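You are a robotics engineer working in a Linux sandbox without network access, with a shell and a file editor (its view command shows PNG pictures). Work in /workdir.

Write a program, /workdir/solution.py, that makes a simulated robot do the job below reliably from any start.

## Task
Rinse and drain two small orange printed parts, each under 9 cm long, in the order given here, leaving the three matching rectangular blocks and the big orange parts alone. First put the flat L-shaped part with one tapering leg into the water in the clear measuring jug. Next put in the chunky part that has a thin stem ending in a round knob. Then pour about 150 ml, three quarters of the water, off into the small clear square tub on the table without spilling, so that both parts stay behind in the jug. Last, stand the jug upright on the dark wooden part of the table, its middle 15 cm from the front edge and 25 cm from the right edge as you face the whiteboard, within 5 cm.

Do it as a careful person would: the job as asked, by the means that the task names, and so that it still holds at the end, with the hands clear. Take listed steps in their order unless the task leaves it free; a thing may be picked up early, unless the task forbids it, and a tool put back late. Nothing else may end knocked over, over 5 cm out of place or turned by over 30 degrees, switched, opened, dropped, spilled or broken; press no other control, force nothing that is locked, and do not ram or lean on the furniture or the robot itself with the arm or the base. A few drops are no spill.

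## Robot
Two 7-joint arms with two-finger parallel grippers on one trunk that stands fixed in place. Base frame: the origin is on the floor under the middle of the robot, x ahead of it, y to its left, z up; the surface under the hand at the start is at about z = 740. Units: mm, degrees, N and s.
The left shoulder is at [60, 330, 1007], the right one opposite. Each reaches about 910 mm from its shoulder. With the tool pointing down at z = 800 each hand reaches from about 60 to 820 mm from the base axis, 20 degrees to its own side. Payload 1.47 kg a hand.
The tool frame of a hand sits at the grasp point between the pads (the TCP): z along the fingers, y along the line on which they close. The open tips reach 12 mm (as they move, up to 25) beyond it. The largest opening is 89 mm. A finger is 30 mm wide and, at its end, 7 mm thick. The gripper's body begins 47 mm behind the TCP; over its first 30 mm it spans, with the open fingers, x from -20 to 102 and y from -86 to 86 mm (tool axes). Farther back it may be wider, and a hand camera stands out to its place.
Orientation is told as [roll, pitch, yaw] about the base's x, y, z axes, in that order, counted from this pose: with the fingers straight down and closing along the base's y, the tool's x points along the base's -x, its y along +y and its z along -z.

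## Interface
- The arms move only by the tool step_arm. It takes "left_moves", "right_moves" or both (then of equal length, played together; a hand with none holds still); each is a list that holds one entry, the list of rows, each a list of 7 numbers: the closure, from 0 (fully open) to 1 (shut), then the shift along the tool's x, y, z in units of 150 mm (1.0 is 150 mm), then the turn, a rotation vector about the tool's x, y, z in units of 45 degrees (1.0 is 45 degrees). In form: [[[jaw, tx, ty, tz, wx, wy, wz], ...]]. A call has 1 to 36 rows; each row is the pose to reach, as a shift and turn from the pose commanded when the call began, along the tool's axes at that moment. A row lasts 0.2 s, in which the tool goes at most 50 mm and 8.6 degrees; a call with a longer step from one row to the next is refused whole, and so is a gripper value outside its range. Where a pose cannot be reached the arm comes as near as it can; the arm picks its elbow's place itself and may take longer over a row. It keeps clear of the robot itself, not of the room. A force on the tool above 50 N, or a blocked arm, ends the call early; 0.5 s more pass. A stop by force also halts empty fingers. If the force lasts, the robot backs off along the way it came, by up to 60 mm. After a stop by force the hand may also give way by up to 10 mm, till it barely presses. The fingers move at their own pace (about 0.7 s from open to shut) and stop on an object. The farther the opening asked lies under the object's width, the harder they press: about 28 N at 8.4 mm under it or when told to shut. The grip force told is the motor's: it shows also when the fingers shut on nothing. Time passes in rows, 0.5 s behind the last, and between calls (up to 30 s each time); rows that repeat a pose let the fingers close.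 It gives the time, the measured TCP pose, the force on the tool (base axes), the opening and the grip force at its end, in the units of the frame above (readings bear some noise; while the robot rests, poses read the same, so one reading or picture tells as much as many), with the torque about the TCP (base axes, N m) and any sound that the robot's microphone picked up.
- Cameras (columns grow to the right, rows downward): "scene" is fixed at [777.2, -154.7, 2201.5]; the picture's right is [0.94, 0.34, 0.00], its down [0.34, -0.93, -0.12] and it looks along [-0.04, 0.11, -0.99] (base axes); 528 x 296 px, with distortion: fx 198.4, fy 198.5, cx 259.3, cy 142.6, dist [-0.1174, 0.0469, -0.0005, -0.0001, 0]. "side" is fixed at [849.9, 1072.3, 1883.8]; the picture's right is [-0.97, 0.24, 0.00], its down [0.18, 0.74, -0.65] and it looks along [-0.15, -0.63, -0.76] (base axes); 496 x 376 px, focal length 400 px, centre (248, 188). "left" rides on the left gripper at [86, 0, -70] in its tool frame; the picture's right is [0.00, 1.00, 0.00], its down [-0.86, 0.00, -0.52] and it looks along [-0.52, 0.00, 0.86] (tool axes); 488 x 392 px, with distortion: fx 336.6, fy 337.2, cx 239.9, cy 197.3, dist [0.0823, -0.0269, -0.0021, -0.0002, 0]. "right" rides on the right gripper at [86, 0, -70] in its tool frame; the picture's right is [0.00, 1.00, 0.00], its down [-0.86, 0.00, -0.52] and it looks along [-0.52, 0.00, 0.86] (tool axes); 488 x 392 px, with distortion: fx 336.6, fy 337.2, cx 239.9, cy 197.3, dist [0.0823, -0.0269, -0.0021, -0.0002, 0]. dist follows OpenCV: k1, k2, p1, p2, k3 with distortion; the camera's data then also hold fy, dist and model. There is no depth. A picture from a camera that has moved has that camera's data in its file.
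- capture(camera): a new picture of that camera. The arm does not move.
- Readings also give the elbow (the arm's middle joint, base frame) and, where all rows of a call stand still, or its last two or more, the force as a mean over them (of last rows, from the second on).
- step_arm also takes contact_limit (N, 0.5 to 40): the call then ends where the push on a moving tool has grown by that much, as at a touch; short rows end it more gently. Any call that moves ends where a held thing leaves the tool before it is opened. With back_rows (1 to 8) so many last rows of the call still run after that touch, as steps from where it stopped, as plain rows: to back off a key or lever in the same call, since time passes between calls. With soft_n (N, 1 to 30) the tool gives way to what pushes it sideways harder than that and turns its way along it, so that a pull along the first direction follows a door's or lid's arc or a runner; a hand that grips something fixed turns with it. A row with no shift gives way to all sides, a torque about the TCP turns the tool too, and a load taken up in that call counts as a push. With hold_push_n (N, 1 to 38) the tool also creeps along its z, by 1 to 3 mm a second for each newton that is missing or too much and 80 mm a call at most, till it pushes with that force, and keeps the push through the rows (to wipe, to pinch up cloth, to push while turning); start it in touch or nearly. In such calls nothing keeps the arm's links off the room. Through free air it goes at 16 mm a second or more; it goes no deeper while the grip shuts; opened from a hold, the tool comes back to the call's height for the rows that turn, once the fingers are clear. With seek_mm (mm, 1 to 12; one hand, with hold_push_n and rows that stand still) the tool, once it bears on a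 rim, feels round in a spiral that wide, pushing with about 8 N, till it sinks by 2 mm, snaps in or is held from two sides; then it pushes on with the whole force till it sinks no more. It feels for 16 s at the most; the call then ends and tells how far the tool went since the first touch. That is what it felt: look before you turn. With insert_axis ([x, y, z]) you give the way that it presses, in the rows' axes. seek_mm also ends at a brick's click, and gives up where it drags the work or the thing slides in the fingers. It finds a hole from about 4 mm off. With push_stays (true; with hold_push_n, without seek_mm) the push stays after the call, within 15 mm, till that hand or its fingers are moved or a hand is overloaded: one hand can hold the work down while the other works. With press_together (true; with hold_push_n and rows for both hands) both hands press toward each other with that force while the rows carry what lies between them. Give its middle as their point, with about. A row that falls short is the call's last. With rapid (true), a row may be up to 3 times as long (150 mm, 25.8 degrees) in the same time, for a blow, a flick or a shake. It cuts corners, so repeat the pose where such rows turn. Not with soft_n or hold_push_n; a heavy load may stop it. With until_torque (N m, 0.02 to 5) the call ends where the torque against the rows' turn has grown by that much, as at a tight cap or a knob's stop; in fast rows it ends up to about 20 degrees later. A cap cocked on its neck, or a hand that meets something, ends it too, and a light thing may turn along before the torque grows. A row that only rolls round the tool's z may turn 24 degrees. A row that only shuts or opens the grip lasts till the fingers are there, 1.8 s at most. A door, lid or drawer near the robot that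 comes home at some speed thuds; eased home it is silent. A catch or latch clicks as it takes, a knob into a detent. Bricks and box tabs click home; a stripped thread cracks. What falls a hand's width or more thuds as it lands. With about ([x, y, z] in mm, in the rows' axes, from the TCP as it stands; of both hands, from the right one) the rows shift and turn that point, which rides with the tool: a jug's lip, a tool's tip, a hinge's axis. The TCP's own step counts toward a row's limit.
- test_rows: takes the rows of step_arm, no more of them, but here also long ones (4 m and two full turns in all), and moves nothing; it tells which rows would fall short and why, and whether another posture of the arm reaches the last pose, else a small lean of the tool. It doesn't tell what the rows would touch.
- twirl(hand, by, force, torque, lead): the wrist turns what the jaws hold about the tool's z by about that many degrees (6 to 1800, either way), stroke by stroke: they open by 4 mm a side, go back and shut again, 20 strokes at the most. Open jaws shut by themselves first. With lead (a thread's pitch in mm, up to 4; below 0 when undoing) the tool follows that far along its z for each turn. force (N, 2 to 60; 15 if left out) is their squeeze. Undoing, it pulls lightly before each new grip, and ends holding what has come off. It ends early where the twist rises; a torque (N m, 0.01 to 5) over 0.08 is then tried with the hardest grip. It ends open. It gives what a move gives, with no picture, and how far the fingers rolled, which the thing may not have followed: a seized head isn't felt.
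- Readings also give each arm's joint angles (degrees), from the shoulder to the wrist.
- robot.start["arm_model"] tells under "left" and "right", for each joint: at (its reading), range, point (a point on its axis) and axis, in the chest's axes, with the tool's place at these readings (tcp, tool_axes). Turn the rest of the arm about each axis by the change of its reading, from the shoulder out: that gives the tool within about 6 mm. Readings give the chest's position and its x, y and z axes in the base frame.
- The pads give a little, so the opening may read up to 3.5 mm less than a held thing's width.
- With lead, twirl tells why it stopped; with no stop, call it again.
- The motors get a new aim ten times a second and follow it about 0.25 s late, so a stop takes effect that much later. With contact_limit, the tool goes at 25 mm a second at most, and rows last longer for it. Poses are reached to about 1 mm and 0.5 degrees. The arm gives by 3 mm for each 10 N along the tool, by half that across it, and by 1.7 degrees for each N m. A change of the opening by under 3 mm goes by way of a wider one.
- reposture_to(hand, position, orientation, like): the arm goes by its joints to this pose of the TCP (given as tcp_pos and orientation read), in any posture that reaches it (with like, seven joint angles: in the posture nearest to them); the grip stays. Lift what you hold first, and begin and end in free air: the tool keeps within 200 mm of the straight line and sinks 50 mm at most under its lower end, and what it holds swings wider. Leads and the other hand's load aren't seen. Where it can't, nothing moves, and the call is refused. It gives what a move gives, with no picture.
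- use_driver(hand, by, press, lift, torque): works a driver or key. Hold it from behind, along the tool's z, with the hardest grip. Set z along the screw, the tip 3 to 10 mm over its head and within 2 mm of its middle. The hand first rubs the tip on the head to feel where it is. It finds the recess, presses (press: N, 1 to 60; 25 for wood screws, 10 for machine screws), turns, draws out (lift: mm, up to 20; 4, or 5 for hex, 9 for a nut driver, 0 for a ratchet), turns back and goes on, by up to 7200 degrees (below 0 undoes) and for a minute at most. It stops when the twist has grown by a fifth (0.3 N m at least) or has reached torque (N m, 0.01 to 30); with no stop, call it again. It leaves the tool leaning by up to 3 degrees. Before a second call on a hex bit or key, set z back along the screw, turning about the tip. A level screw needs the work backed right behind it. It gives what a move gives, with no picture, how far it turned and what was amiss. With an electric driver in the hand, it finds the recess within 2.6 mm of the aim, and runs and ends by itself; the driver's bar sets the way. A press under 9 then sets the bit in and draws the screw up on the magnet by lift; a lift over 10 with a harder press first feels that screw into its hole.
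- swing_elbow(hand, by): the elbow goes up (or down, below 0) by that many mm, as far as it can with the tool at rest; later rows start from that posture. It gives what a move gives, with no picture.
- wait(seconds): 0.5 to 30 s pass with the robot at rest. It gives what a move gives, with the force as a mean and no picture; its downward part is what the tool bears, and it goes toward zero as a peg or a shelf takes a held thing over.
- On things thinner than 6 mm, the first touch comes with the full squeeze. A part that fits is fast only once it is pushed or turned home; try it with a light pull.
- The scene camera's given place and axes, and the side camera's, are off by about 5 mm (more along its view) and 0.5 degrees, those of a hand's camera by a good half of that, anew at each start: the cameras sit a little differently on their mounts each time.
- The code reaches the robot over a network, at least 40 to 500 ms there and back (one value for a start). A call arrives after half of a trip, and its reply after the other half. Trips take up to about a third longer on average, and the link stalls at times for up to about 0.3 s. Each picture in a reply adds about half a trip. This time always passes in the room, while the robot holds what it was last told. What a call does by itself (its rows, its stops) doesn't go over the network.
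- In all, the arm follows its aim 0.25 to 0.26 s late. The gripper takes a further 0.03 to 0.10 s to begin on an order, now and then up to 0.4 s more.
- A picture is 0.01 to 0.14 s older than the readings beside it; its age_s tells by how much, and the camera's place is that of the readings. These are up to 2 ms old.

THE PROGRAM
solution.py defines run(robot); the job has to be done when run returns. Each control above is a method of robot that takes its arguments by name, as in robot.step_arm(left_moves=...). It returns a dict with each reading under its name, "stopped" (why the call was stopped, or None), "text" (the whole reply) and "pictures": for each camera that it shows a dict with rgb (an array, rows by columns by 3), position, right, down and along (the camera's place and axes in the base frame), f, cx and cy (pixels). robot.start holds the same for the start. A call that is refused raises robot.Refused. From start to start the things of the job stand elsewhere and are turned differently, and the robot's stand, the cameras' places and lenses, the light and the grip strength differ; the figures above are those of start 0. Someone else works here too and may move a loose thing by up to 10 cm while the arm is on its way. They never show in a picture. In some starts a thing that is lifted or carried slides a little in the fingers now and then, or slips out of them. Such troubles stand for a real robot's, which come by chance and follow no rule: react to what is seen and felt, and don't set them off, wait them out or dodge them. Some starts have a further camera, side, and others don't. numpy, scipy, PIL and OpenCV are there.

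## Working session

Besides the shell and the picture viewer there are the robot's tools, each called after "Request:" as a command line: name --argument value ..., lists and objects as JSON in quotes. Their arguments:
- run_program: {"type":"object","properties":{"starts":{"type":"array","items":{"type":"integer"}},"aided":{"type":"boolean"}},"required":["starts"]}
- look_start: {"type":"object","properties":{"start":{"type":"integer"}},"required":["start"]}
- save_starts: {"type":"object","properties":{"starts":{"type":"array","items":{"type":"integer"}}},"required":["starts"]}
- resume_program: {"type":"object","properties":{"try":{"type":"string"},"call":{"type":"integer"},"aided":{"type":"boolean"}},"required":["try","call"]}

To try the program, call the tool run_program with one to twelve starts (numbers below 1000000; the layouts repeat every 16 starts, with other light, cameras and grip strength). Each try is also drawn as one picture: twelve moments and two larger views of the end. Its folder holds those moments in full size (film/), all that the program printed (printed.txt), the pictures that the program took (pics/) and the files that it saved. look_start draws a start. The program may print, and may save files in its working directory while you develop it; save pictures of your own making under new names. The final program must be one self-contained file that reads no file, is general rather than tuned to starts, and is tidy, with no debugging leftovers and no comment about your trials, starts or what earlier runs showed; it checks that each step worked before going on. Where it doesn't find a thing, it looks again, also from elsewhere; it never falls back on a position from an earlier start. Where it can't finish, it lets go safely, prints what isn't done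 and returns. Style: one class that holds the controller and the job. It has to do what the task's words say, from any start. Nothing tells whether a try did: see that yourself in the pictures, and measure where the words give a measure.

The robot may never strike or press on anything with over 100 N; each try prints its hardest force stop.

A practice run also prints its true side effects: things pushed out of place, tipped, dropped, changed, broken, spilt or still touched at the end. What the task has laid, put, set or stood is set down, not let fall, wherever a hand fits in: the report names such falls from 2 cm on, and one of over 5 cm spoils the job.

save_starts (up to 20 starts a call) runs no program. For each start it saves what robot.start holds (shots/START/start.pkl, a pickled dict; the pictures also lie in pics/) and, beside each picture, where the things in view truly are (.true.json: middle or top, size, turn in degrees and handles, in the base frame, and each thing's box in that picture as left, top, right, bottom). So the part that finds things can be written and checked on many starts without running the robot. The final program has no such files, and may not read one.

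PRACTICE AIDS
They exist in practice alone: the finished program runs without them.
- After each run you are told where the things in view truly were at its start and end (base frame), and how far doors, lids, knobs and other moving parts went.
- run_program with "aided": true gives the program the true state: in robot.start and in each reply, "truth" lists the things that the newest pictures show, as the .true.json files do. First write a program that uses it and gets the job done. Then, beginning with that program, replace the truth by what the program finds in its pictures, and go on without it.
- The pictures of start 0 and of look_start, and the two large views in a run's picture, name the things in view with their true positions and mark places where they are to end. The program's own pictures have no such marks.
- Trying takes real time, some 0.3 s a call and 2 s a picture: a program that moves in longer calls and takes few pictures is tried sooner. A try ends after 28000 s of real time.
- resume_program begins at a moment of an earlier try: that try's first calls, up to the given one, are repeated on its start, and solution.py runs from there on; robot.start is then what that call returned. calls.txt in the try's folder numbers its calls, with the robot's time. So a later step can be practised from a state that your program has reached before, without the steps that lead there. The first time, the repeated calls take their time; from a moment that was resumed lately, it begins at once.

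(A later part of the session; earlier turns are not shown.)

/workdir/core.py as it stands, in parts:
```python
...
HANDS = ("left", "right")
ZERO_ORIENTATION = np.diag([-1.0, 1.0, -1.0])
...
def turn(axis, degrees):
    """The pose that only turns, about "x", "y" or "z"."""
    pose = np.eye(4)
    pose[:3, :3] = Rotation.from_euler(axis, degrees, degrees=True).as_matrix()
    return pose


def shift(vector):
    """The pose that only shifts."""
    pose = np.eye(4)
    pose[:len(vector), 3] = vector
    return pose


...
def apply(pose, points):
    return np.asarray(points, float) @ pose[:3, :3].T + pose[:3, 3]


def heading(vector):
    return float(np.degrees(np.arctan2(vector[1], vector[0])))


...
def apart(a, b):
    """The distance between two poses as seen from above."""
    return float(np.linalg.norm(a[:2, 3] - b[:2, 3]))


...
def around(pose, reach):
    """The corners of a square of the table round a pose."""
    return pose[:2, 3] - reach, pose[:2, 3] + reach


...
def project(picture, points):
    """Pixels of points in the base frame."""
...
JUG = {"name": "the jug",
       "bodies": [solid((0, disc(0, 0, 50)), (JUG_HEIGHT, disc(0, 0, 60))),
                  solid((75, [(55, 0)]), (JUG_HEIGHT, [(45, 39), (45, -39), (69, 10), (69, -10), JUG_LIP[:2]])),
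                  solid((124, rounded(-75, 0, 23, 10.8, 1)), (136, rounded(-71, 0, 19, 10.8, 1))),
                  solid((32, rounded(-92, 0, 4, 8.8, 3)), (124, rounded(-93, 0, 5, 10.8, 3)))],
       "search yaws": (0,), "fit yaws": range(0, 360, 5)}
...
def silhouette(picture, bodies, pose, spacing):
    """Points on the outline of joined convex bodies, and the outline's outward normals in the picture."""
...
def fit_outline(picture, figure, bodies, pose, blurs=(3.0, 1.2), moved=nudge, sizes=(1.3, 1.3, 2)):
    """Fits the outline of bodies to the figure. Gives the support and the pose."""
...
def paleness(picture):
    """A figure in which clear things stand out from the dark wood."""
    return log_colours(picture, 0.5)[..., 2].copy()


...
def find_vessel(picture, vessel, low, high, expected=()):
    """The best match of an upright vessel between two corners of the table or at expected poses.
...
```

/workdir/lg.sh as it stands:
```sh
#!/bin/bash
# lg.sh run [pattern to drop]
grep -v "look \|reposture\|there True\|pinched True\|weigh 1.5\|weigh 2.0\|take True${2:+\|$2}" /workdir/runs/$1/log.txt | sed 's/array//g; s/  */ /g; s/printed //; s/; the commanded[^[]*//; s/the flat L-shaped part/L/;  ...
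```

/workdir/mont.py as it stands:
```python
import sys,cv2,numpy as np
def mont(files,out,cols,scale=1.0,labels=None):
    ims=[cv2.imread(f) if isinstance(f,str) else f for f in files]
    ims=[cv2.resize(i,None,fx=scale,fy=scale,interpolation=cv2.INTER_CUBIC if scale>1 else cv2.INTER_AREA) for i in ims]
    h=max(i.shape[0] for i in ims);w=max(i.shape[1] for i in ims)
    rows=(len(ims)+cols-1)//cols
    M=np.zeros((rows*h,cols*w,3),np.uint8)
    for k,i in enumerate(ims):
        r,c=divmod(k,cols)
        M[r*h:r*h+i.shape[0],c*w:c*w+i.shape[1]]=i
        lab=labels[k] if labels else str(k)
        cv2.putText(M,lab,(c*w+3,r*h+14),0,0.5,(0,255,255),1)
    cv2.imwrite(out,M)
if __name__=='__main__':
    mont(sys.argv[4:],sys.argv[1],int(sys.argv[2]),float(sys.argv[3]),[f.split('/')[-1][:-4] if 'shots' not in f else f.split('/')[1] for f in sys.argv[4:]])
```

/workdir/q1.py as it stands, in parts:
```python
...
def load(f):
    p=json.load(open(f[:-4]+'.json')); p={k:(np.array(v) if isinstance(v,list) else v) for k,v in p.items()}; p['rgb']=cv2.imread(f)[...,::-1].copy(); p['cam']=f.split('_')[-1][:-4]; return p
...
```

View /workdir/runs/019_start35/film.png

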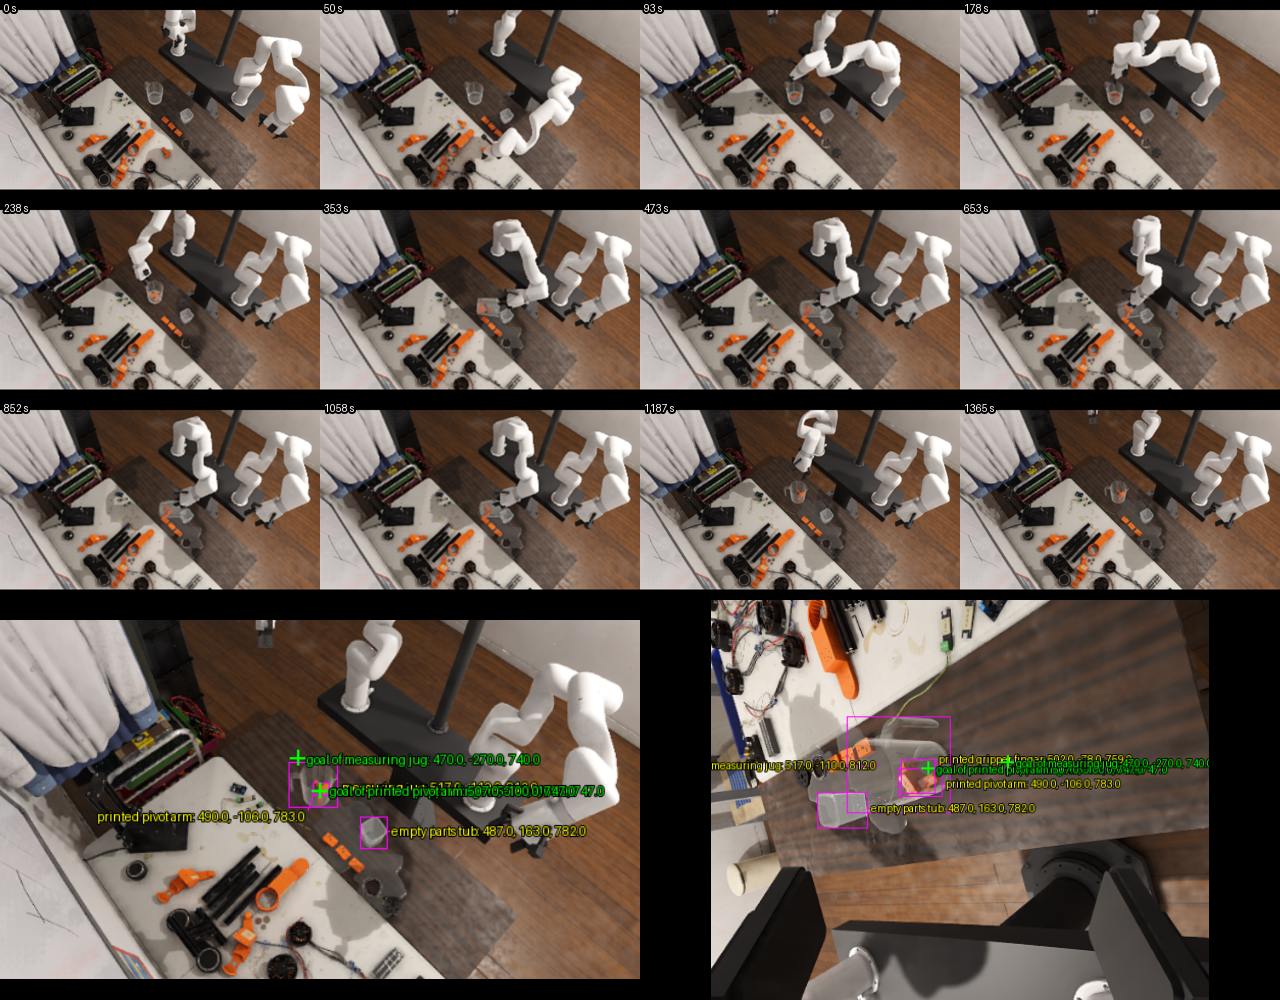

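```bash
cd /workdir && cat show.py | head -30; python3 show.py runs/019_start35 3 1.0 22 23 24 25 26 27 28 29 38; python3 - <<'E'
import pickle,numpy as np
S=pickle.load(open('runs/019_start35/shots.pkl','rb'))
for i in range(21,31):
    s=S[i]; t=[t for t in (s['truth'] or []) if t['name']=='measuring jug']
    r=s['readings']
    print(i,s['tag'],s['cam'],t and {k:v for k,v in t[0].items() if k not in('box','name')}, r['right_tcp_pos'],r['right_orientation'],r['right_gripper_width'],r['right_gripper_force'],r['right_moment'])
E
```

```text
import sys,pickle,cv2
from mont import mont
S=pickle.load(open(sys.argv[1]+'/shots.pkl','rb'))
cols=int(sys.argv[2]); sc=float(sys.argv[3]); idx=[int(i) for i in sys.argv[4:]] or range(len(S))
mont([S[i]['rgb'][...,::-1].copy() for i in idx],'v/s.png',cols,sc,[f"{i} {S[i].get('tag','')}" for i in idx])
21 jug_is_still_there right {'centre': [532.0, -125.0, 812.0], 'size': [173.0, 120.0, 145.0], 'yaw': -90.0, 'tilt': 0, 'foot_top_z': [740.0, 885.0], 'handles': [[532.0, -205.0, 820.0]]} [534.0, -217.8, 932.7] [-0.2, -25.2, 90.7] 89.0 0.1 [-0.01, 0.02, 0.02]
22 take_jug right {'centre': [533.0, -125.0, 812.0], 'size': [173.0, 120.0, 145.0], 'yaw': -89.0, 'tilt': 0, 'foot_top_z': [740.0, 885.0], 'handles': [[534.0, -205.0, 820.0]]} [534.1, -189.6, 870.2] [0.3, -24.8, 90.6] 22.0 28.0 [0.01, 0.02, -0.01]
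23 check_grip right {'centre': [600.0, 33.0, 905.0], 'size': [173.0, 120.0, 145.0], 'yaw': -49.0, 'tilt': 54, 'foot_top_z': [793.0, 1018.0], 'handles': [[627.0, 2.0, 975.0]]} [589.0, 46.7, 1016.6] [0.0, -5.3, 130.6] 22.1 28.0 [0.02, 0.05, -0.01]
24 sight_tub left {'centre': [600.0, 33.0, 905.0], 'size': [173.0, 120.0, 145.0], 'yaw': -49.0, 'tilt': 54, 'foot_top_z': [792.0, 1018.0], 'handles': [[627.0, 2.0, 975.0]]} [589.0, 46.7, 1016.6] [0.0, -5.3, 130.6] 22.1 28.0 [0.02, 0.05, -0.01]
25 check_grip right {'centre': [597.0, 37.0, 882.0], 'size': [173.0, 120.0, 145.0], 'yaw': -49.0, 'tilt': 69, 'foot_top_z': [775.0, 989.0], 'handles': [[611.0, 20.0, 960.0]]} [563.5, 75.0, 981.5] [0.1, 25.1, 131.0] 22.1 28.0 [0.15, 0.12, 0.0]
26 sight_tub left {'centre': [597.0, 37.0, 882.0], 'size': [173.0, 120.0, 145.0], 'yaw': -49.0, 'tilt': 69, 'foot_top_z': [775.0, 989.0], 'handles': [[611.0, 20.0, 960.0]]} [563.5, 75.0, 981.5] [0.1, 25.1, 131.0] 22.1 28.0 [0.15, 0.12, 0.0]
27 poured left {'centre': [564.0, 75.0, 937.0], 'size': [173.0, 120.0, 145.0], 'yaw': 131.0, 'tilt': 93, 'foot_top_z': [847.0, 1027.0], 'handles': [[557.0, 83.0, 1017.0]]} [506.9, 140.9, 1001.4] [-0.3, 63.3, 130.6] 22.1 28.0 [0.15, 0.12, 0.0]
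28 poured right {'centre': [564.0, 75.0, 937.0], 'size': [173.0, 120.0, 145.0], 'yaw': 131.0, 'tilt': 93, 'foot_top_z': [847.0, 1027.0], 'handles': [[557.0, 83.0, 1017.0]]} [506.9, 140.9, 1001.4] [-0.3, 63.3, 130.6] 22.1 28.0 [0.15, 0.12, 0.0]
29 check_grip right {'centre': [541.0, -130.0, 896.0], 'size': [173.0, 120.0, 145.0], 'yaw': -49.0, 'tilt': 9, 'foot_top_z': [811.0, 982.0], 'handles': [[592.0, -189.0, 916.0]]} [579.0, -173.3, 989.8] [-0.3, -25.2, 131.1] 22.1 27.3 [-0.17, -0.12, -0.03]
30 leave right {'centre': [533.0, -120.0, 813.0], 'size': [173.0, 120.0, 145.0], 'yaw': -49.0, 'tilt': 0, 'foot_top_z': [740.0, 885.0], 'handles': [[587.0, -180.0, 820.0]]} [578.1, -170.5, 896.1] [-0.3, -25.5, 131.2] 22.1 28.2 [-0.05, -0.06, -0.01]
```

View /workdir/v/s.png

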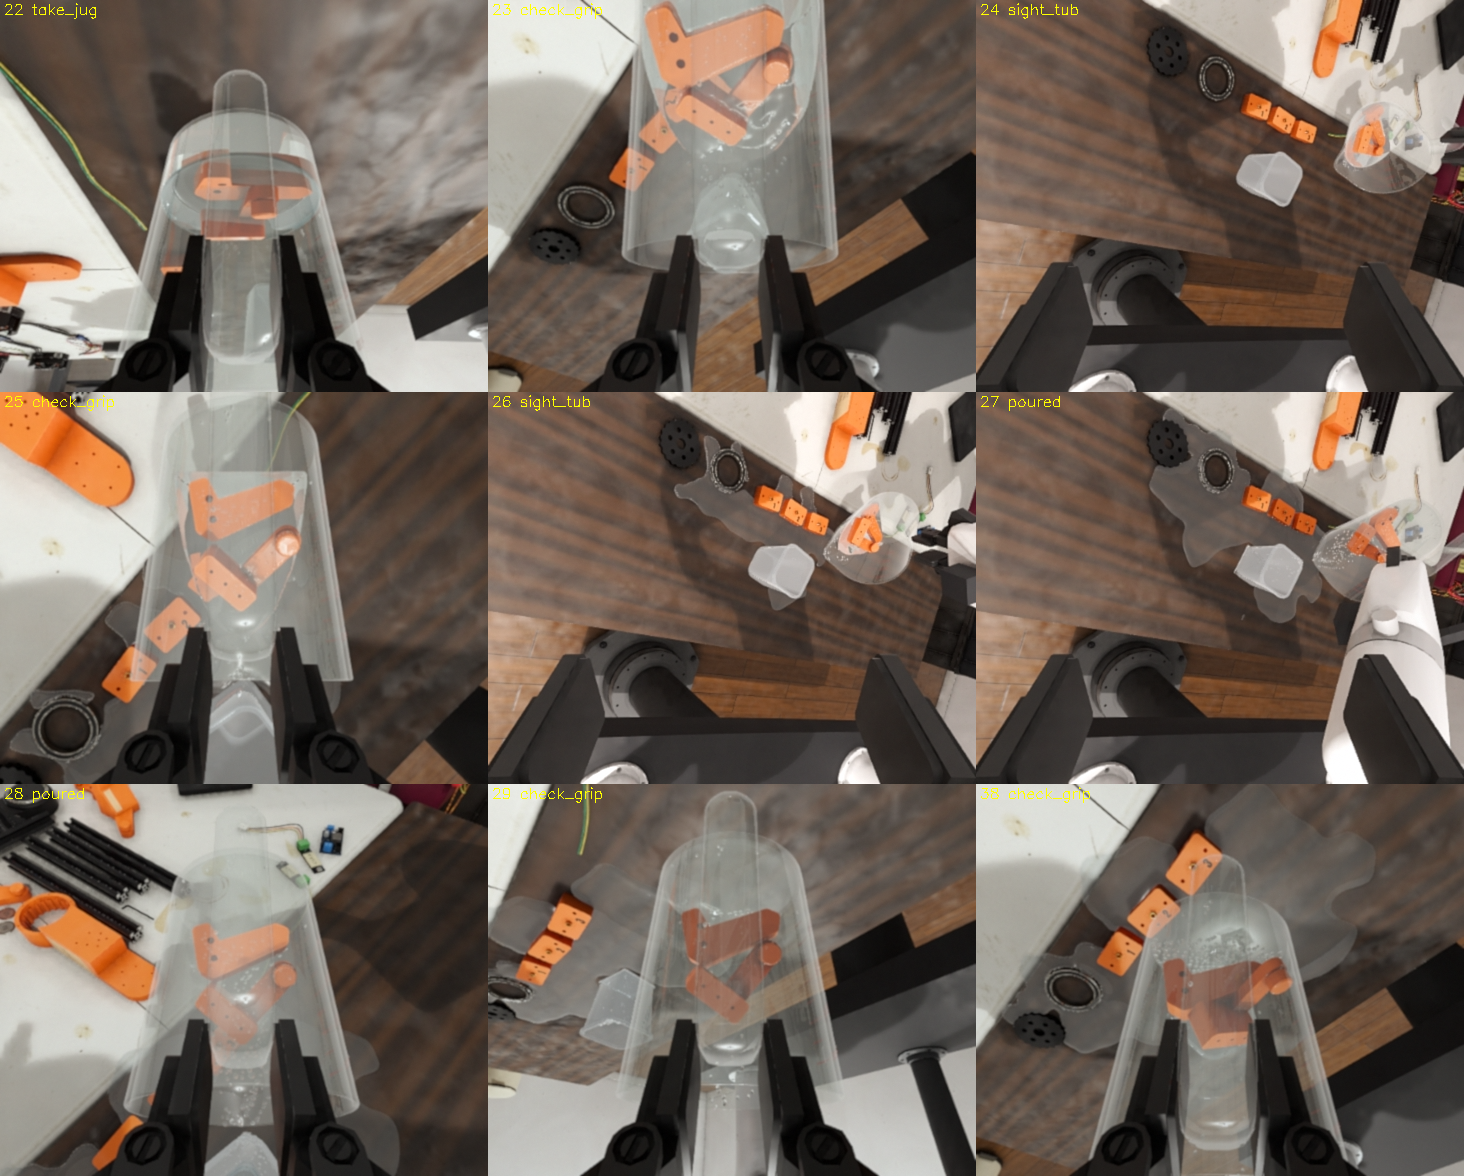

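```bash
cd /workdir && cat > s1.py <<'E'
import pickle,glob,sys,numpy as np
from core import *
def tool_of(s,hand):
    r=s['readings']; p=shift(r[hand+'_tcp_pos']); p[:3,:3]=Rotation.from_euler('xyz',r[hand+'_orientation'],degrees=True).as_matrix()@ZERO_ORIENTATION; return p
def true_jug(s,tool):
    t=[t for t in (s['truth'] or []) if t['name']=='measuring jug']
    if not t: return None
    t=t[0]; az=heading(tool[:3,1])+90
    best=None
    for a in (az,az+180):
        for sg in (1,-1):
            p=shift(t['centre'])@turn('z',a)@turn('y',sg*t['tilt'])@shift([13.5,0,-72.5])
            h=apply(p,[-80,0,80]); d=np.linalg.norm(h-t['handles'][0])
            if best is None or d<best[0]: best=(d,p)
    return best[1]
def held_shots(pat):
    for f in sorted(glob.glob(pat)):
        try: S=pickle.load(open(f+'/shots.pkl','rb'))
        except Exception: continue
        for i,s in enumerate(S):
            h=s['cam']
            if h in HANDS and 'readings' in s and 18<s['readings'][h+'_gripper_width']<25 and s['tag'] in('take_jug','check_grip','poured','leave'):
                tool=tool_of(s,h); j=true_jug(s,tool)
                if j is not None: yield f,i,s,tool,j
if __name__=='__main__':
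    last=None; out=[]
    for f,i,s,tool,j in held_shots('runs/01[89]_*'):
        g=np.linalg.inv(j)@tool; lean=np.degrees(np.arctan2(g[0,2],-g[2,2])); tilt=np.degrees(np.arccos(min(1,j[2,2])))
        if f!=last: print('\n'+f[5:],end=' '); last=f
        if f.endswith('35') and i>45: continue
        print('%s%d(%.0f,%.0f,%.0f|%.0f)'%(s['tag'][0],i,g[0,3],g[2,3],lean,tilt),end=' ')
E
python3 s1.py
```

```text
018_start24 t22(-85,129,25|0) c23(-87,132,37|32) c25(-87,131,38|50) p28(-87,131,37|75) c29(-91,132,48|10) l30(-90,132,47|0) 
018_start25 t22(-72,135,-0|0) c23(-72,135,-0|20) c26(-72,134,0|50) p31(-73,134,0|75) c32(-71,142,-1|1) l33(-73,141,1|1) 
018_start26 t22(-72,134,-0|0) c23(-72,134,1|21) c26(-71,134,1|50) p31(-72,134,1|75) c32(-71,134,1|1) l33(-72,134,1|1) 
018_start27 t62(-76,132,15|0) c63(-76,131,15|20) c66(-75,132,15|50) p70(-75,132,15|74) c71(-75,131,15|0) l72(-75,131,15|0) 
018_start28 t22(-79,130,25|0) c23(-79,129,26|21) c25(-79,130,25|50) p28(-84,134,24|76) c29(-84,135,24|1) l30(-82,137,22|1) 
018_start31 t22(-78,132,25|0) c23(-79,131,25|20) c25(-79,131,26|51) p28(-79,131,25|79) c29(-79,132,25|0) l30(-79,131,25|0) 
019_start29 t22(-79,130,25|0) c23(-79,129,25|20) c25(-79,130,25|50) p28(-82,132,24|74) c29(-82,132,28|3) l30(-81,135,30|2) 
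019_start30 t22(-79,132,25|0) c23(-79,131,25|20) c25(-79,131,25|51) p28(-78,131,25|78) c29(-79,131,25|0) l30(-79,131,25|0) 
019_start32 t22(-75,130,15|0) c23(-75,130,15|20) c25(-77,132,17|52) p28(-77,133,16|74) c29(-78,134,23|6) l30(-79,134,25|3) 
019_start33 t35(-78,131,25|0) c36(-79,131,25|20) c38(-79,131,26|50) p41(-79,131,26|76) c42(-80,132,30|4) l43(-80,131,30|0) 
019_start34 t22(-79,130,25|0) c23(-79,130,26|21) c25(-79,130,25|50) p28(-79,130,26|75) c29(-78,132,24|1) l30(-77,132,24|1) 
019_start35 t22(-78,131,25|0) c23(-93,152,59|54) c25(-88,155,44|69) p28(-82,156,30|93) c29(-85,156,34|9) l30(-81,156,26|0) t37(-78,130,25|0) c38(-79,130,25|20) c40(-79,129,25|50) p43(-79,130,25|88) c44(-81,130,29|4) l45(-80,130,28|0) 
019_start36 t24(-79,131,25|0) c25(-79,130,25|20) c27(-79,131,26|51) p30(-81,132,23|76) c31(-84,135,26|1) l32(-81,138,28|2) 
019_start37 t22(-73,134,-1|0) c23(-72,134,-0|20) c26(-72,134,0|49) p30(-73,134,1|76) c31(-71,135,-0|1) l32(-72,134,0|0) 
```

```bash
cd /workdir && ./lg.sh 019_start33 "weigh\|tip az" | sed -n 1,60p; grep "locate the jug" runs/019_start30/log.txt; grep -n "look" runs/019_start33/log.txt | sed -n 10,24p
```

```text
14/20 locate the jug (434 -10 91) area 0
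25/37 locate the tub (381 287 34) area 0
30/61 find L (668 513 -178) z 748 like 0.93
30/83 pinch plan ('left', '0.37', ([678., 505., 768.]), 'az -28 lean 0 w 24')
84/142 release [436. -14. 861.] 23.3 [-0.1, 0.1, 0.8]
88/146 TRUTH gripper finger [433.0, 5.0, 839.0] 150.0 -> [435.0, -5.0, 768.0] 128.0 2
96/164 locate the jug (435 -10 91) area 2078
106/193 find T (778 -34 78) z 750 like 0.93
106/231 pinch plan ('right', '0.44', ([770., -38., 771.]), 'az -12 lean 40 w 46')
152/273 STOP right [718. -65. 979.] [-0.1, -0.6, 1.9] w 46.0 0.0  8 (right hand): the held thing left the tool[]
152/273 release [718. -65. 979.] 0.0 [-0.1, -0.6, 1.9]
159/287 locate the jug (436 -11 90) area 2026
165/307 find T (851 -148 110) z 755 like 0.95
165/326 pinch plan ('right', '0.57', ([ 815., -169., 772.]), 'az 20 lean 20 w 18')
228/408 still there False
252/433 release [ 814. -167. 772.] 18.4 [0.3, 0.1, -0.9]
262/446 locate the jug (431 -8 90) area 2022
268/462 find T (850 -145 110) z 755 like 0.95
268/465 pinch plan ('right', '0.57', ([ 814., -165., 772.]), 'az 20 lean 20 w 18')
323/535 still there False
347/567 release [ 815. -166. 773.] 18.6 [0.4, -0.1, 1.9]
358/586 locate the jug (431 -8 90) area 2033
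364/602 find T (850 -144 110) z 755 like 0.95
364/605 pinch plan ('right', '0.57', ([ 815., -164., 772.]), 'az 20 lean 20 w 18')
417/685 release [431. -25. 862.] 18.4 [-0.1, 0.0, 0.8]
422/692 TRUTH gripper finger [435.0, -5.0, 768.0] 128.0 -> [453.0, -13.0, 771.0] 112.0 44
422/692 TRUTH pivot arm [418.0, -6.0, 829.0] 0.0 -> [410.0, -23.0, 770.0] -5.0 165
430/708 locate the jug (432 -7 90) area 3644
441/730 goal [ 384. -172.]
447/741 locate the tub (383 288 34) area 0
453/754 locate the jug (432 -7 91) area 3668
453/762 hold ('left', ([-77., 0., 130.]), ([ 62., 44., -11., 59., -7., 98., -37.])) 8s
465/790 watchers {'right': ([ 3., -7., 0.]), 'scene': ([20., -6., 0.]), 'side': ([1., 0., 0.])}
503/900 grip lean 25 err -0.5 support 0.79 tilt 20.4 true 20
530/1002 grip lean 26 err -0.5 support 0.70 tilt 50.4 true 50
618/1457 poured True 150 ml
625/1483 grip lean 30 err -0.5 support 0.84 tilt 4.1 true 4
631/1498 STOP left [ 407. -106. 872.] [-0.6, -0.4, -2.4] w 21.8 21.8  17 (left hand): the force on the tool changed by as much as was asked[]
631/1499 leave ([385.0, -169.0, 813.0], 0)
643/1514 locate the jug (382 -181 -110) area 2723
14/20 locate the jug (416 -129 -119) area 0
96/166 locate the jug (418 -128 -119) area 2110
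179/322 locate the jug (417 -135 -119) area 3692
200/355 locate the jug (417 -136 -119) area 3697
392/1292 locate the jug (372 -279 -119) area 1838
25:106/173 look 9 right views
28:136/252 look 10 right pick
32:159/282 look 11 right look_down
34:165/292 look 12 right look_down
37:194/346 look 13 right pick
39:217/376 look 14 right jug_is_still_there
41:228/399 look 15 right jug_is_still_there
45:262/443 look 16 right look_down
47:268/452 look 17 right look_down
51:292/487 look 18 right pick
53:313/516 look 19 right jug_is_still_there
55:323/532 look 20 right jug_is_still_there
58:358/584 look 21 right look_down
60:364/595 look 22 right look_down
63:386/631 look 23 right pick
```

```bash
cd /workdir && cat > s2.py <<'E'
import sys,pickle,cv2,numpy as np
from core import *
from mont import mont
ims=[];lab=[]
for a in sys.argv[1:]:
    run,idx=a.split(':'); S=pickle.load(open('runs/'+run+'/shots.pkl','rb'))
    for i in map(int,idx.split(',')):
        s=S[i]; im=s['rgb'][...,::-1].copy()
        sup,pose=find_vessel(s,JUG,*around(s['jug'],130),[s['jug']])
        for p,c in((s['jug'],(0,255,0)),(pose,(0,0,255))):
            for u,v in project(s,silhouette(s,JUG['bodies'],p,8)[0]): cv2.circle(im,(int(u),int(v)),1,c,-1)
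        e=fit_outline(s,paleness(s),JUG['bodies'],s['jug'])
        print(run,i,s['tag'],'sup %.2f apart %.0f'%(sup,apart(pose,s['jug'])),'expected %.2f %.0f'%(e[0],apart(e[1],s['jug'])))
        ims.append(im); lab.append('%d %s'%(i,s['tag']))
mont(ims,'v/s.png',3,1.0,lab)
E
python3 s2.py 019_start33:14,15,20,25 019_start30:17,31
```

```text
019_start33 14 jug_is_still_there sup 0.54 apart 6 expected 0.54 6
019_start33 15 jug_is_still_there sup 0.20 apart 75 expected 0.13 1
019_start33 20 jug_is_still_there sup 0.17 apart 1 expected 0.17 4
019_start33 25 jug_is_still_there sup 0.18 apart 5 expected 0.18 5
019_start30 17 look_down sup 0.75 apart 0 expected 0.75 0
019_start30 31 look_down sup 0.65 apart 5 expected 0.65 5
```

View /workdir/v/s.png

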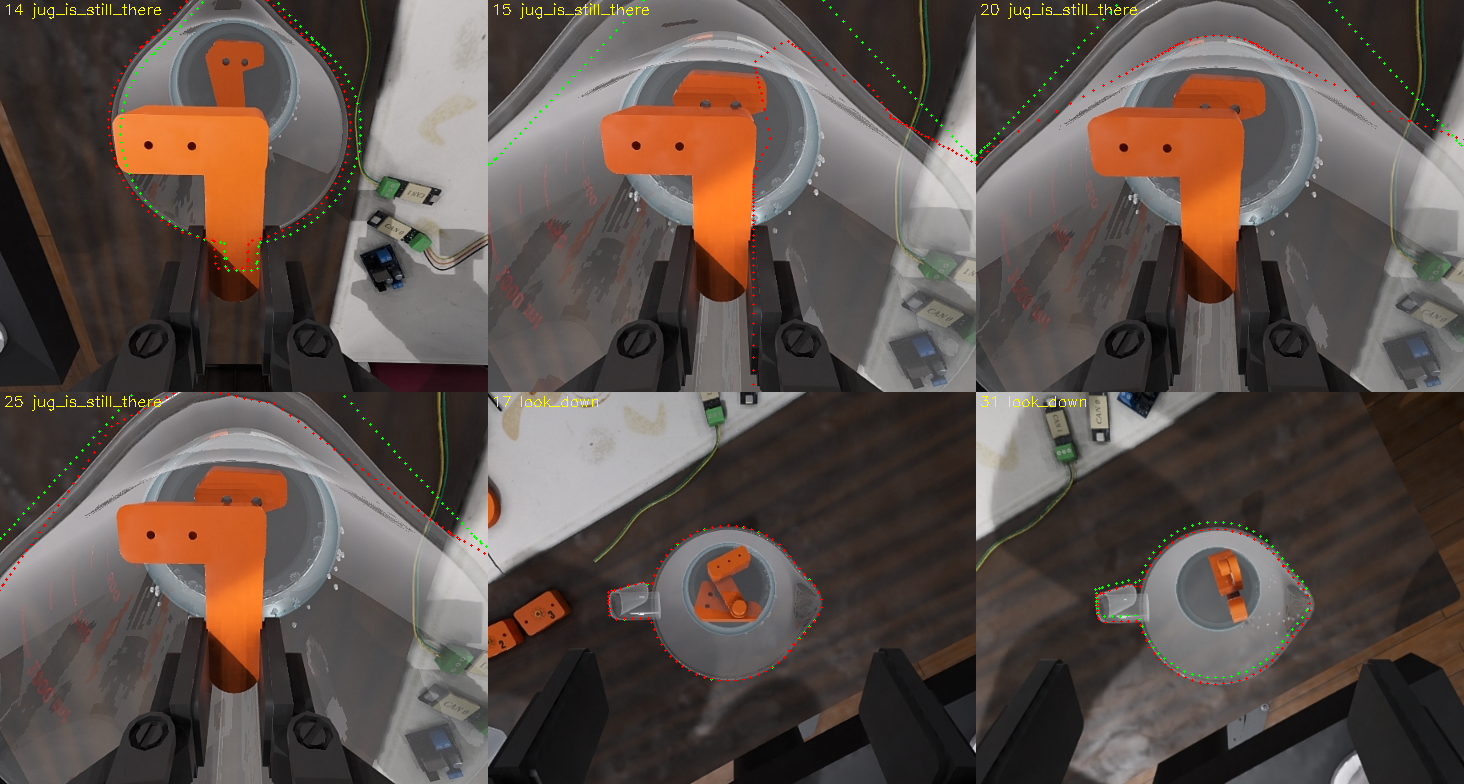

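```bash
cd /workdir && cat ex11.py; echo ------; cat ex10.py | head -40; echo; grep -H "left the tool" runs/*/log.txt | sed 's/array//g; s/  */ /g' | cut -c1-140
```

```text
def run(robot):
    c=Dev(robot); hand='left'; res=[]
    try:
        c.measure_jug(); c.tub=c.locate(TUB,None)[0]; c.jug_in_the_way=False
        home=c.jug.copy()
        grip,op,back=(tool_pose((-93,8,103),-90,90),24,55) if SIDE else (tool_pose((-73,0,130),180,-15),72,70)
        c.grip=grip
        def tell(tag):
            p=c.look('right',tag); t=[t for t in p['truth'] if t['name']=='measuring jug']; r=c.readings
            rel=t and apply(np.linalg.inv(c.held_jug(hand)),t[0]['centre'])
            c.log(tag,c.pose(hand)[:3,3],r['left_gripper_width'],'rel',rel,t and (t[0].get('yaw'),t[0].get('tilt')))
            return t and t[0]
        for k in range(6):
            g=c.jug@grip; before=g@shift([0,0,-back])
            j,st=(a[0] for a in c.postures(hand,[before]))
            if k==0 and not c.go(hand,before,j[st.argmin()]): print('no way'); break
            if k: c.move(hand,[before],speed=60.0)
            c.set_opening(hand,op)
            if c.feel(hand,[g]): res.append('blocked'); break
            c.set_opening(hand,0)
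            c.move(hand,[shift(15*UP)@g],speed=20.0); c.weigh(hand,1.5)
            h=home@grip
            for d in ((0,0,120),(0,-120,150),(20,60,200),(0,0,120)):
                c.move(hand,[shift(d)@h],speed=100.0); t=tell(str(d))
                if not c.holds_something(hand): break
            if c.holds_something(hand):
                res.append('t%d'%t['tilt'])
                c.move(hand,[shift(45*UP)@h],speed=80.0); c.feel(hand,[shift(-8*UP)@h],speed=12.0)
            else: res.append('LOST')
            c.set_opening(hand,op); c.move(hand,[c.pose(hand)@shift([0,0,-back])],speed=40.0); t=tell('left')
            if not t or t['tilt']>5: res.append('over'); break
            c.jug=standing(*t['centre'][:2],t['yaw']+180)@shift([13,0,0])
    except Exception as e: c.log(_tb.format_exc()); print('CRASH',repr(e))
    print(res); c.dump()
------
def run(robot):
    c=Dev(robot); hand='left'
    try:
        c.measure_jug(); c.tub=c.locate(TUB,None)[0]; c.jug_in_the_way=False
        grip=tool_pose((-93,8,103),-90,90); c.grip=grip
        def tell(tag,pic=False):
            p=c.look('right',tag); t=[t for t in p['truth'] if t['name']=='measuring jug']; r=c.readings
            if pic: c.look('left',tag)
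            rel=t and apply(np.linalg.inv(c.held_jug(hand)),t[0]['centre'])
            c.log(tag,c.pose(hand)[:3,3],r['left_force'],r['left_moment'],r['left_gripper_width'],'rel',rel,t and (t[0].get('yaw'),t[0].get('tilt')),loud=False)
        for k in range(3):
            g=c.jug@grip; before=g@shift([0,0,-55])
            j,st=(a[0] for a in c.postures(hand,[before]))
            if k==0 and not c.go(hand,before,j[st.argmin()]): print('no way'); break
            if k: c.feel(hand,[before])
            c.set_opening(hand,24); tell('before',k==0)
            r=c.feel(hand,[g]); tell('at',k==0)
            if r: break
            c.set_opening(hand,0); tell('shut',k==0)
            c.move(hand,[shift(15*UP)@g],speed=20.0); tell('15')
            c.move(hand,[shift(120*UP)@g],speed=80.0); tell('120',k==0)
            for d in ((0,-120,150),(20,60,200),(0,0,120)):
                c.move(hand,[shift(d)@g],speed=120.0); tell(str(d))
                if not c.holds_something(hand): break
            if not c.holds_something(hand): print('LOST'); break
            c.move(hand,[shift(25*UP)@g],speed=80.0); c.feel(hand,[shift(-8*UP)@g],speed=12.0); tell('down')
            c.set_opening(hand,24); c.move(hand,[c.pose(hand)@shift([0,0,-55])],speed=40.0); tell('left')
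    except Exception as e: c.log(_tb.format_exc()); print('CRASH',repr(e))
    c.dump()

runs/012_start0/log.txt:142 STOP right [644. -25. 979.] [0.3, 0.8, 2.2] w 45.6 0.3 stopped in row 8 (right hand): the held thing left the to
runs/013_start3/log.txt:64/70 STOP left [ 671. 238. 1004.] [0.0, 0.0, 0.7] w 23.6 0.0 stopped in row 8 (left hand): the held thing left the 
runs/013_start3/log.txt:190/281 STOP left [678. 16. 994.] [0.0, 0.0, 1.6] w 45.9 0.3 stopped in row 8 (left hand): the held thing left the t
runs/014_start0/log.txt:68/76 STOP left [ 576. 214. 1009.] [-1.3, -4.0, -0.1] w 24.2 0.3 stopped in row 9 (left hand): the held thing left t
runs/019_start33/log.txt:152/273 STOP right [718. -65. 979.] [-0.1, -0.6, 1.9] w 46.0 0.0 stopped in row 8 (right hand): the held thing left
```

```bash
cd /workdir && ./lg.sh 014_start0 | sed -n 8,26p; sed -n 1,3p runs/019_start35/calls.txt | cut -c1-300; awk '$1>=66 && $1<=80' runs/019_start35/calls.txt | cut -c1-200; for r in 016_start0 016_start19 017_start0 017_start3 017_start9; do echo == $r; ./lg.sh $r | cut -c1-170 | sed -n 3,16p; done
```

```text
79/99 find L (624 352 -82) z 748
79/102 pinch plan ('left', '0.64', ([631., 362., 768.]), 'az 68 lean 0 w 24')
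134/148 release [489. -8. 862.] 23.1 [0.5, 0.8, -0.3]
137/151 TRUTH gripper finger [471.0, -1.0, 841.0] -151.0 -> [484.0, -11.0, 768.0] 171.0 1
146/162 locate the jug (485 -9 91) area 2050
153/173 find T (687 -8 -21) z 750
153/184 pinch plan ('right', '0.14', ([679., -14., 770.]), 'az 69 lean 20 w 46')
209/239 release [486. -11. 860.] 45.5 [0.2, -1.1, -0.4]
214/243 TRUTH gripper finger [487.0, -14.0, 768.0] 163.0 -> [474.0, -21.0, 767.0] 179.0 19
214/243 TRUTH pivot arm [481.0, -3.0, 839.0] 30.0 -> [493.0, -10.0, 778.0] 88.0 21
222/255 locate the jug (482 -5 90) area 3872
234/268 goal [ 435. -170.]
240/275 locate the tub (456 140 -2) area 0
244/281 locate the jug (482 -6 90) area 3882
244/290 hold ('left', ([-73., 0., 130.]), ([ 46., 38., 5., 67., -12., 87., -38.])) 9s
259/304 watchers {'right': ([ 7., -2., 0.]), 'scene': ([-2., 8., 0.]), 'side': ([-3., -9., 0.])}
287/349 WIDTH 21.7 0.1
287/356 leave ([494.0, -62.0, 812.0], 0)
292/370 take False 88.7
1 3.3 s reposture_to
2 6.4 s reposture_to
3 6.5 s capture
66 212.9 s capture
67 213.6 s capture
68 219.7 s step_arm
69 224.1 s step_arm
70 224.2 s capture
71 227.9 s step_arm
72 232.2 s step_arm
73 233.5 s step_arm
74 233.6 s capture
75 235.7 s step_arm
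76 237.8 s wait
77 240.4 s step_arm
78 244.9 s step_arm
79 245.1 s capture
80 245.4 s capture
== 016_start0
45/54 before [ 424. -102. 843.] [0.0, -0.3, -0.2] [0.02, 0.02, -0.02] 23.7 rel [-16. -51. 72.] (-90.0, 0)
49/58 at [ 478. -102. 843.] [-1.0, -0.4, 0.5] [0.01, 0.05, 0.04] 23.7 rel [-15. 0. 72.] (-90.0, 0)
51/61 shut [ 479. -101. 843.] [0.0, 0.5, -0.2] [0.26, -0.04, 0.0] 10.5 rel [-12. 1. 72.] (-90.0, 0)
53/64 15 [ 480. -103. 858.] [-0.1, -0.1, -3.9] [-0.32, 0.05, -0.02] 10.5 rel [-13. 1. 70.] (-91.0, 2)
56/68 120 [ 480. -101. 962.] [-0.6, -0.3, -2.4] [-0.27, 0.02, -0.01] 10.5 rel [-13. 1. 70.] (-90.0, 2)
60/72 (0, -120, 150) [ 478. -222. 992.] [1.0, 0.4, -3.4] [-0.32, 0.03, 0.0] 10.5 rel [-13. 1. 70.] (-90.0, 2)
63/75 (20, 60, 200) [ 497. -41. 1043.] [-0.7, 0.0, -3.3] [-0.3, 0.03, 0.01] 10.5 rel [-13. 1. 70.] (-90.0, 2)
66/78 (0, 0, 120) [ 480. -102. 964.] [-0.4, 0.2, -2.9] [-0.28, 0.03, -0.02] 10.5 rel [-14. 1. 70.] (-91.0, 2)
72/83 STOP left [ 479. -102. 846.] [0.5, 0.6, -4.1] w 10.5 10.2  13 (left hand): the force on the tool changed by as much as was asked[]
72/84 down [ 479. -102. 846.] [0.5, 0.6, -4.1] [-0.33, 0.0, -0.01] 10.2 rel [-13. -0. 72.] (-92.0, 2)
76/88 left [ 424. -103. 845.] [-0.2, 0.2, -0.8] [-0.02, 0.0, 0.0] 24.2 rel [-15. -54. 70.] (-91.0, 0)
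79/91 before [ 424. -102. 844.] [-0.1, 0.0, -0.4] [0.0, 0.04, 0.03] 24.2 rel [-16. -54. 71.] (-91.0, 0)
83/94 at [ 478. -102. 842.] [-1.2, -0.1, 0.2] [-0.02, 0.0, -0.01] 24.2 rel [-15. -0. 73.] (-91.0, 0)
85/96 shut [ 478. -101. 842.] [0.6, 0.7, 0.6] [0.35, 0.03, -0.04] 10.4 rel [-12. -0. 73.] (-91.0, 0)
== 016_start19
48/55 before [ 470. -200. 844.] [0.3, -0.1, 0.9] [0.04, 0.01, -0.03] 23.7 rel [-19. -54. 71.] (-90.0, 0)
53/59 at [ 524. -199. 844.] [-1.3, -0.4, -0.2] [0.01, -0.03, 0.08] 23.7 rel [-18. -1. 72.] (-90.0, 0)
56/64 shut [ 524. -199. 844.] [0.0, -0.4, -0.5] [0.13, -0.03, 0.03] 10.5 rel [-12. -1. 71.] (-90.0, 0)
60/67 15 [ 525. -201. 858.] [-0.8, -0.2, -3.0] [-0.31, 0.1, 0.0] 10.9 rel [-13. -1. 69.] (-90.0, 2)
63/72 120 [ 525. -200. 964.] [-1.1, 0.2, -2.6] [-0.3, 0.04, -0.02] 10.9 rel [-14. -1. 69.] (-90.0, 2)
67/76 (0, -120, 150) [ 525. -320. 991.] [0.3, 0.2, -3.5] [-0.31, 0.04, -0.03] 10.9 rel [-13. -1. 69.] (-90.0, 2)
71/80 (20, 60, 200) [ 544. -140. 1043.] [0.3, 0.1, -3.2] [-0.32, 0.04, 0.02] 10.9 rel [-13. -1. 70.] (-90.0, 2)
74/83 (0, 0, 120) [ 524. -200. 964.] [0.0, 0.6, -3.1] [-0.32, 0.05, 0.01] 10.9 rel [-13. -1. 69.] (-90.0, 2)
82/89 STOP left [ 524. -201. 844.] [1.2, 0.5, -0.7] w 10.9 10.0  14 (left hand): the force on the tool changed by as much as was asked[]
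82/90 down [ 524. -201. 844.] [1.2, 0.5, -0.7] [-0.05, 0.02, -0.06] 10.0 rel [-13. -1. 71.] (-90.0, 0)
87/93 left [ 470. -201. 844.] [0.1, -0.2, 0.3] [0.03, -0.01, 0.02] 23.9 rel [-12. -55. 71.] (-90.0, 0)
90/96 before [ 471. -200. 843.] [-0.3, 0.8, 0.6] [-0.02, 0.0, 0.02] 23.9 rel [-14. -55. 72.] (-90.0, 0)
95/99 at [ 524. -199. 843.] [-0.5, 0.7, -0.8] [0.01, 0.01, -0.01] 23.9 rel [-14. -1. 73.] (-90.0, 0)
97/101 shut [ 524. -200. 843.] [0.5, -0.2, 0.1] [0.24, 0.0, 0.02] 10.8 rel [-12. -1. 73.] (-90.0, 0)
== 017_start0
51/58 (0, 0, 120) [488. -83. 991.] 21.9 rel [-11. -1. 72.] (-90.0, 0)
54/60 SHORT left [ 487. -203. 1020.] [ 486. -129. 1001.] [ 51. 57. 2. 24. -12. 111. -41.]
54/61 (0, -120, 150) [ 486. -129. 1001.] 21.9 rel [-11. -1. 73.] (-90.0, 1)
57/66 (20, 60, 200) [ 507. -25. 1070.] 21.9 rel [-14. 0. 67.] (-89.0, 4)
60/70 (0, 0, 120) [487. -82. 989.] 21.9 rel [-14. 0. 67.] (-89.0, 5)
67/78 STOP left [486. -84. 880.] [0.0, 0.1, -1.9] w 21.9 21.9  20 (left hand): the force on the tool changed by as much as was asked[]
72/82 left [ 485. -100. 947.] 72.2 rel [ 3. -1. -5.] (-88.0, 0)
87/95 (0, 0, 120) [486. -84. 989.] 21.4 rel [-11. -0. 72.] (-90.0, 0)
89/97 SHORT left [ 487. -203. 1020.] [ 485. -130. 1001.] [ 51. 58. 0. 22. -10. 112. -41.]
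89/98 (0, -120, 150) [ 485. -130. 1001.] 21.4 rel [-12. 0. 72.] (-90.0, 0)
92/103 (20, 60, 200) [ 506. -22. 1071.] 21.4 rel [-12. -0. 72.] (-90.0, 0)
95/106 (0, 0, 120) [487. -84. 990.] 21.4 rel [-12. -0. 72.] (-90.0, 0)
102/114 STOP left [488. -83. 880.] [-0.6, 0.9, -3.1] w 21.4 21.4  19 (left hand): the force on the tool changed by as much as was asked[]
107/118 left [ 488. -101. 949.] 71.4 rel [ 5. 0. -7.] (-88.0, 0)
== 017_start3
42/56 SHORT left [ 534. -204. 938.] [ 483. -142. 978.] [ 52. 58. 2. 26. -11. 108. -38.]
== 017_start9
52/71 (0, 0, 120) [ 483. -136. 991.] 21.6 rel [-12. 0. 72.] (-90.0, 0)
54/73 SHORT left [ 482. -255. 1020.] [ 481. -138. 991.] [ 54. 59. -11. 22. -1. 110. -42.]
54/74 (0, -120, 150) [ 481. -138. 991.] 21.6 rel [-11. -0. 72.] (-90.0, 0)
56/78 (20, 60, 200) [ 501. -72. 1070.] 21.6 rel [-12. -0. 72.] (-90.0, 0)
60/82 (0, 0, 120) [ 482. -136. 989.] 21.6 rel [-11. -1. 72.] (-90.0, 0)
67/90 STOP left [ 481. -134. 870.] [-0.4, 0.9, -2.3] w 21.6 21.6  23 (left hand): the force on the tool changed by as much as was asked[]
72/94 left [ 481. -151. 937.] 72.3 rel [6. 1. 5.] (-90.0, 0)
87/107 (0, 0, 120) [ 482. -135. 990.] 21.4 rel [-11. -0. 74.] (-90.0, 0)
88/109 SHORT left [ 482. -255. 1020.] [ 481. -138. 991.] [ 54. 59. -10. 21. -2. 111. -42.]
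88/110 (0, -120, 150) [ 481. -138. 991.] 21.4 rel [-12. -0. 73.] (-90.0, 0)
91/114 (20, 60, 200) [ 500. -77. 1066.] 21.4 rel [-12. -0. 73.] (-89.0, 1)
93/117 (0, 0, 120) [ 481. -135. 991.] 21.4 rel [-11. -0. 73.] (-90.0, 0)
101/125 STOP left [ 482. -134. 869.] [-0.2, 0.7, -1.7] w 21.4 21.4  24 (left hand): the force on the tool changed by as much as was asked[]
106/129 left [ 483. -151. 937.] 72.4 rel [ 6. -0. 4.] (-89.0, 0)
```

```bash
cd /workdir && ls runs | sed 's/_start.*//' | uniq -c; for f in ex2 ex3 ex4 ex9; do echo "=== $f"; cut -c1-190 $f.py | head -34; done
```

```text
      1 002
      1 003
      1 004
      1 005
      1 006
      1 007
      1 008
      4 009
     12 010
      8 011
      8 012
      3 013
      5 014
      1 015
      4 016
      6 017
      8 018
      8 019
=== ex2
def run(robot):
    b=B2(robot)
    P=np.array([560,-20,930.])
    rep=b.go('left',P,tool(-45,90))
    p,R=b.cam_pose(P+[-60,60,0],330,tool(45,31.2)); b.go('right',p,R)
    for spin in(0,90):
        b.move('left',P,tool(-45,90,spin))
        for jaw in(0,0.5,0.75,1):
            b.grip('left',jaw); b.snap('right',f'spin{spin} jaw{jaw} w{b.last["left_gripper_width"]}'); b.shots[-1]['other']=b.pose('left')
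            if spin==0: b.snap('left',f'own {jaw}')
    b.dump()
=== ex3
def run(robot):
    b=B2(robot)
    T={n:b.truth(n) for n in('jug','tub','finger','pivot')}
    J=np.array(T['jug']['centre'],float); jaz=T['jug']['yaw']+180
    J=J+Rz(jaz)@[15,0,0]; J[2]=740
    tub=np.array(T['tub']['centre'],float)
    def F(h,sec=4):
        r=b.upd(robot.wait(seconds=sec)); return r[h+'_mean force'],r[h+'_moment']
    def az_of(h,p):
        d=p-b.arms[h].shoulder; return np.degrees(np.arctan2(d[1],d[0]))
    for h,n,g,ang,mid in(('left','finger',[-6.6,8.8],-28,[0,-2]),('right','pivot',[0,-23],90,[0,0])):
        c=np.array(T[n]['centre'],float); Rp=Rz(T[n]['yaw']); p=c+Rp@[*g,0]; p[2]=768
        az=T[n]['yaw']+ang; a0=az_of(h,p); az=a0+(az-a0+90)%180-90
        R=tool(az)
        b.go(h,p+[0,0,150],R); print('empty',F(h))
        b.move(h,p+[0,0,25],R,jaw=0.25); b.snap(h,n+' above')
        rep=b.move(h,p,R,step=10); rep=b.grip(h,1); print(rep['text'] if h=='left' else '',rep[h+'_gripper_width'],rep[h+'_force'])
        b.move(h,p+[0,0,200],R,step=25); b.snap(h,n+' held'); print('held',F(h),b.last[h+'_gripper_width'])
        off=R.T@(Rp@[*(np.array(mid)-g),0]); R=tool(az_of(h,J)); q=J-R@off; q[2]=970
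        b.move(h,q,R); b.snap(h,'over jug'); q[2]=842
        rep=b.move(h,q,R,step=20,contact_limit=4); b.snap(h,'in jug'); print(rep['stopped'],b.pose(h)[0])
        rep=b.grip(h,1-(b.last[h+'_gripper_width']+14)/89); print(rep['text'][-300:])
        q[2]=1000; b.move(h,q,R); b.snap(h,'after'); print(b.truth(n))
        b.move(h,[330,480 if h=='left' else -300,1100],tool(0),jaw=0)
    h='right'; lean=65
    G=tool(0,lean); gp=np.array([-97,0,108.])
    def tp(lip,az,tilt):
        Rj=Rz(az)@Ry(tilt); return np.array(lip)+Rj@(gp-[69,0,140]),Rj@G
    lip0=J+Rz(jaz)@[69,0,140]
    p,R=tp(lip0,jaz,0)
    b.go(h,p-R[:,2]*70+[0,0,60],R); b.snap(h,'pre'); b.move(h,p-R[:,2]*70,R); print('empty',F(h,10))
    b.move(h,p,R,step=15); b.snap(h,'at handle'); rep=b.grip(h,1); print(rep[h+'_gripper_width'],rep[h+'_gripper_force'],rep[h+'_force'],rep[h+'_moment']); b.snap(h,'gripped')
    b.move(h,p+[0,0,20],R,step=4); b.snap(h,'lifted'); print('lifted',F(h,10),b.truth('jug'))
    b.move(h,p+[0,0,110],R,step=15)
=== ex4
def run(robot):
    b=B2(robot)
    b.snap('scene'); T={n:b.truth(n) for n in('jug','tub')}
    J=np.array(T['jug']['centre'],float); jaz=T['jug']['yaw']+180
    J=J+Rz(jaz)@[15,0,0]; J[2]=740
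    tub=np.array(T['tub']['centre'],float)
    def F(h,sec=4):
        r=b.upd(robot.wait(seconds=sec)); return r[h+'_mean force'],r[h+'_moment']
    def az_of(h,p):
        d=p-b.arms[h].shoulder; return np.degrees(np.arctan2(d[1],d[0]))
    h='right'; lean=45
    G=tool(0,lean); gp=np.array([-97,0,108.])
    def tp(lip,az,tilt):
        Rj=Rz(az)@Ry(tilt); return np.array(lip)+Rj@(gp-[69,0,140]),Rj@G
    lip0=J+Rz(jaz)@[69,0,140]
    p,R=tp(lip0,jaz,0)
    b.go(h,p-R[:,2]*70+[0,0,60],R); b.snap(h,'pre'); b.move(h,p-R[:,2]*70,R); print('empty',F(h,10))
    b.move(h,p,R,step=15); b.snap(h,'at handle'); rep=b.grip(h,1); print(rep[h+'_gripper_width'],rep[h+'_gripper_force'],rep[h+'_force'],rep[h+'_moment']); b.snap(h,'gripped')
    b.move(h,p+[0,0,20],R,step=4); b.snap(h,'lifted'); print('lifted',F(h,10),b.truth('jug'))
    b.move(h,p+[0,0,110],R,step=15)
    paz=100; u=Rz(paz)@[1,0,0]
    lip=tub-8*u; lip[2]=990
    b.move(h,*tp(lip,paz,0),step=15,turn=3); b.snap(h,'over tub'); print('over',F(h,10),b.truth('jug'))
    def zl(t): return np.interp(t,[0,30,45,55,72],[990,945,895,868,852])
    t=0
    b.go('left',*b.cam_pose(tub+[0,0,90],300,tool(-20,75)))
    rep=robot.test_rows(right_moves=[b.rows(h,[tp([lip[0],lip[1],zl(x)],paz,x) for x in(20,40,60,80,100,130)])]); print(rep)
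    for t2 in(30,45,50,53,56,58,60,62,64,66,68,70,71,72):
        ts=np.linspace(t,t2,int(np.ceil((t2-t)/(2 if t2<=45 else 0.4)))+1)[1:]
        rep=b.follow(h,[tp([lip[0],lip[1],zl(x)],paz,x) for x in ts]); t=t2
        if t in(56,62,66,70,72): b.snap(h,f'tilt {t}'); b.snap('left',f'tilt {t}')
        f1=F(h,3); f2=F(h,6); print('tilt',t,f1,f2,np.round(np.degrees(np.arccos(-b.pose(h)[1][2,2])),1),b.truth('jug').get('tilt'),b.last[h+'_gripper_width'],b.last[h+'_joint angles'],[l fo
    
    b.follow(h,[tp([lip[0],lip[1],zl(x)],paz,x) for x in np.linspace(t,0,30)[1:]]); print('back',F(h,10)); b.snap(h,'back'); b.snap('left','back')
=== ex9
def run(robot):
    st=robot.start
    if 'arm_model' not in st:
        o=pickle.load(open('/workdir/shots/0/start.pkl','rb')); st['arm_model']=o['arm_model']; st.setdefault('chest position',o['chest position'])
    c=Dev(robot); c.closure['left']=1.0
    P=c.pose('left')
    def tell(tag):
        p=c.look('right',tag); t=[t for t in p['truth'] if t['name']=='measuring jug']
        r=c.readings; print(tag,r['time'],r['left_tcp_pos'],r['left_force'],r['left_moment'],r['left_gripper_width'],r['left_gripper_force'],t and (t[0]['centre'],t[0].get('yaw'),t[0].get('t
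    tell('begin')
    for k in range(1,8):
        c.step('left',[shift(15*k*UP)@P]); tell('up%d'%(15*k))
    c.dump()
```

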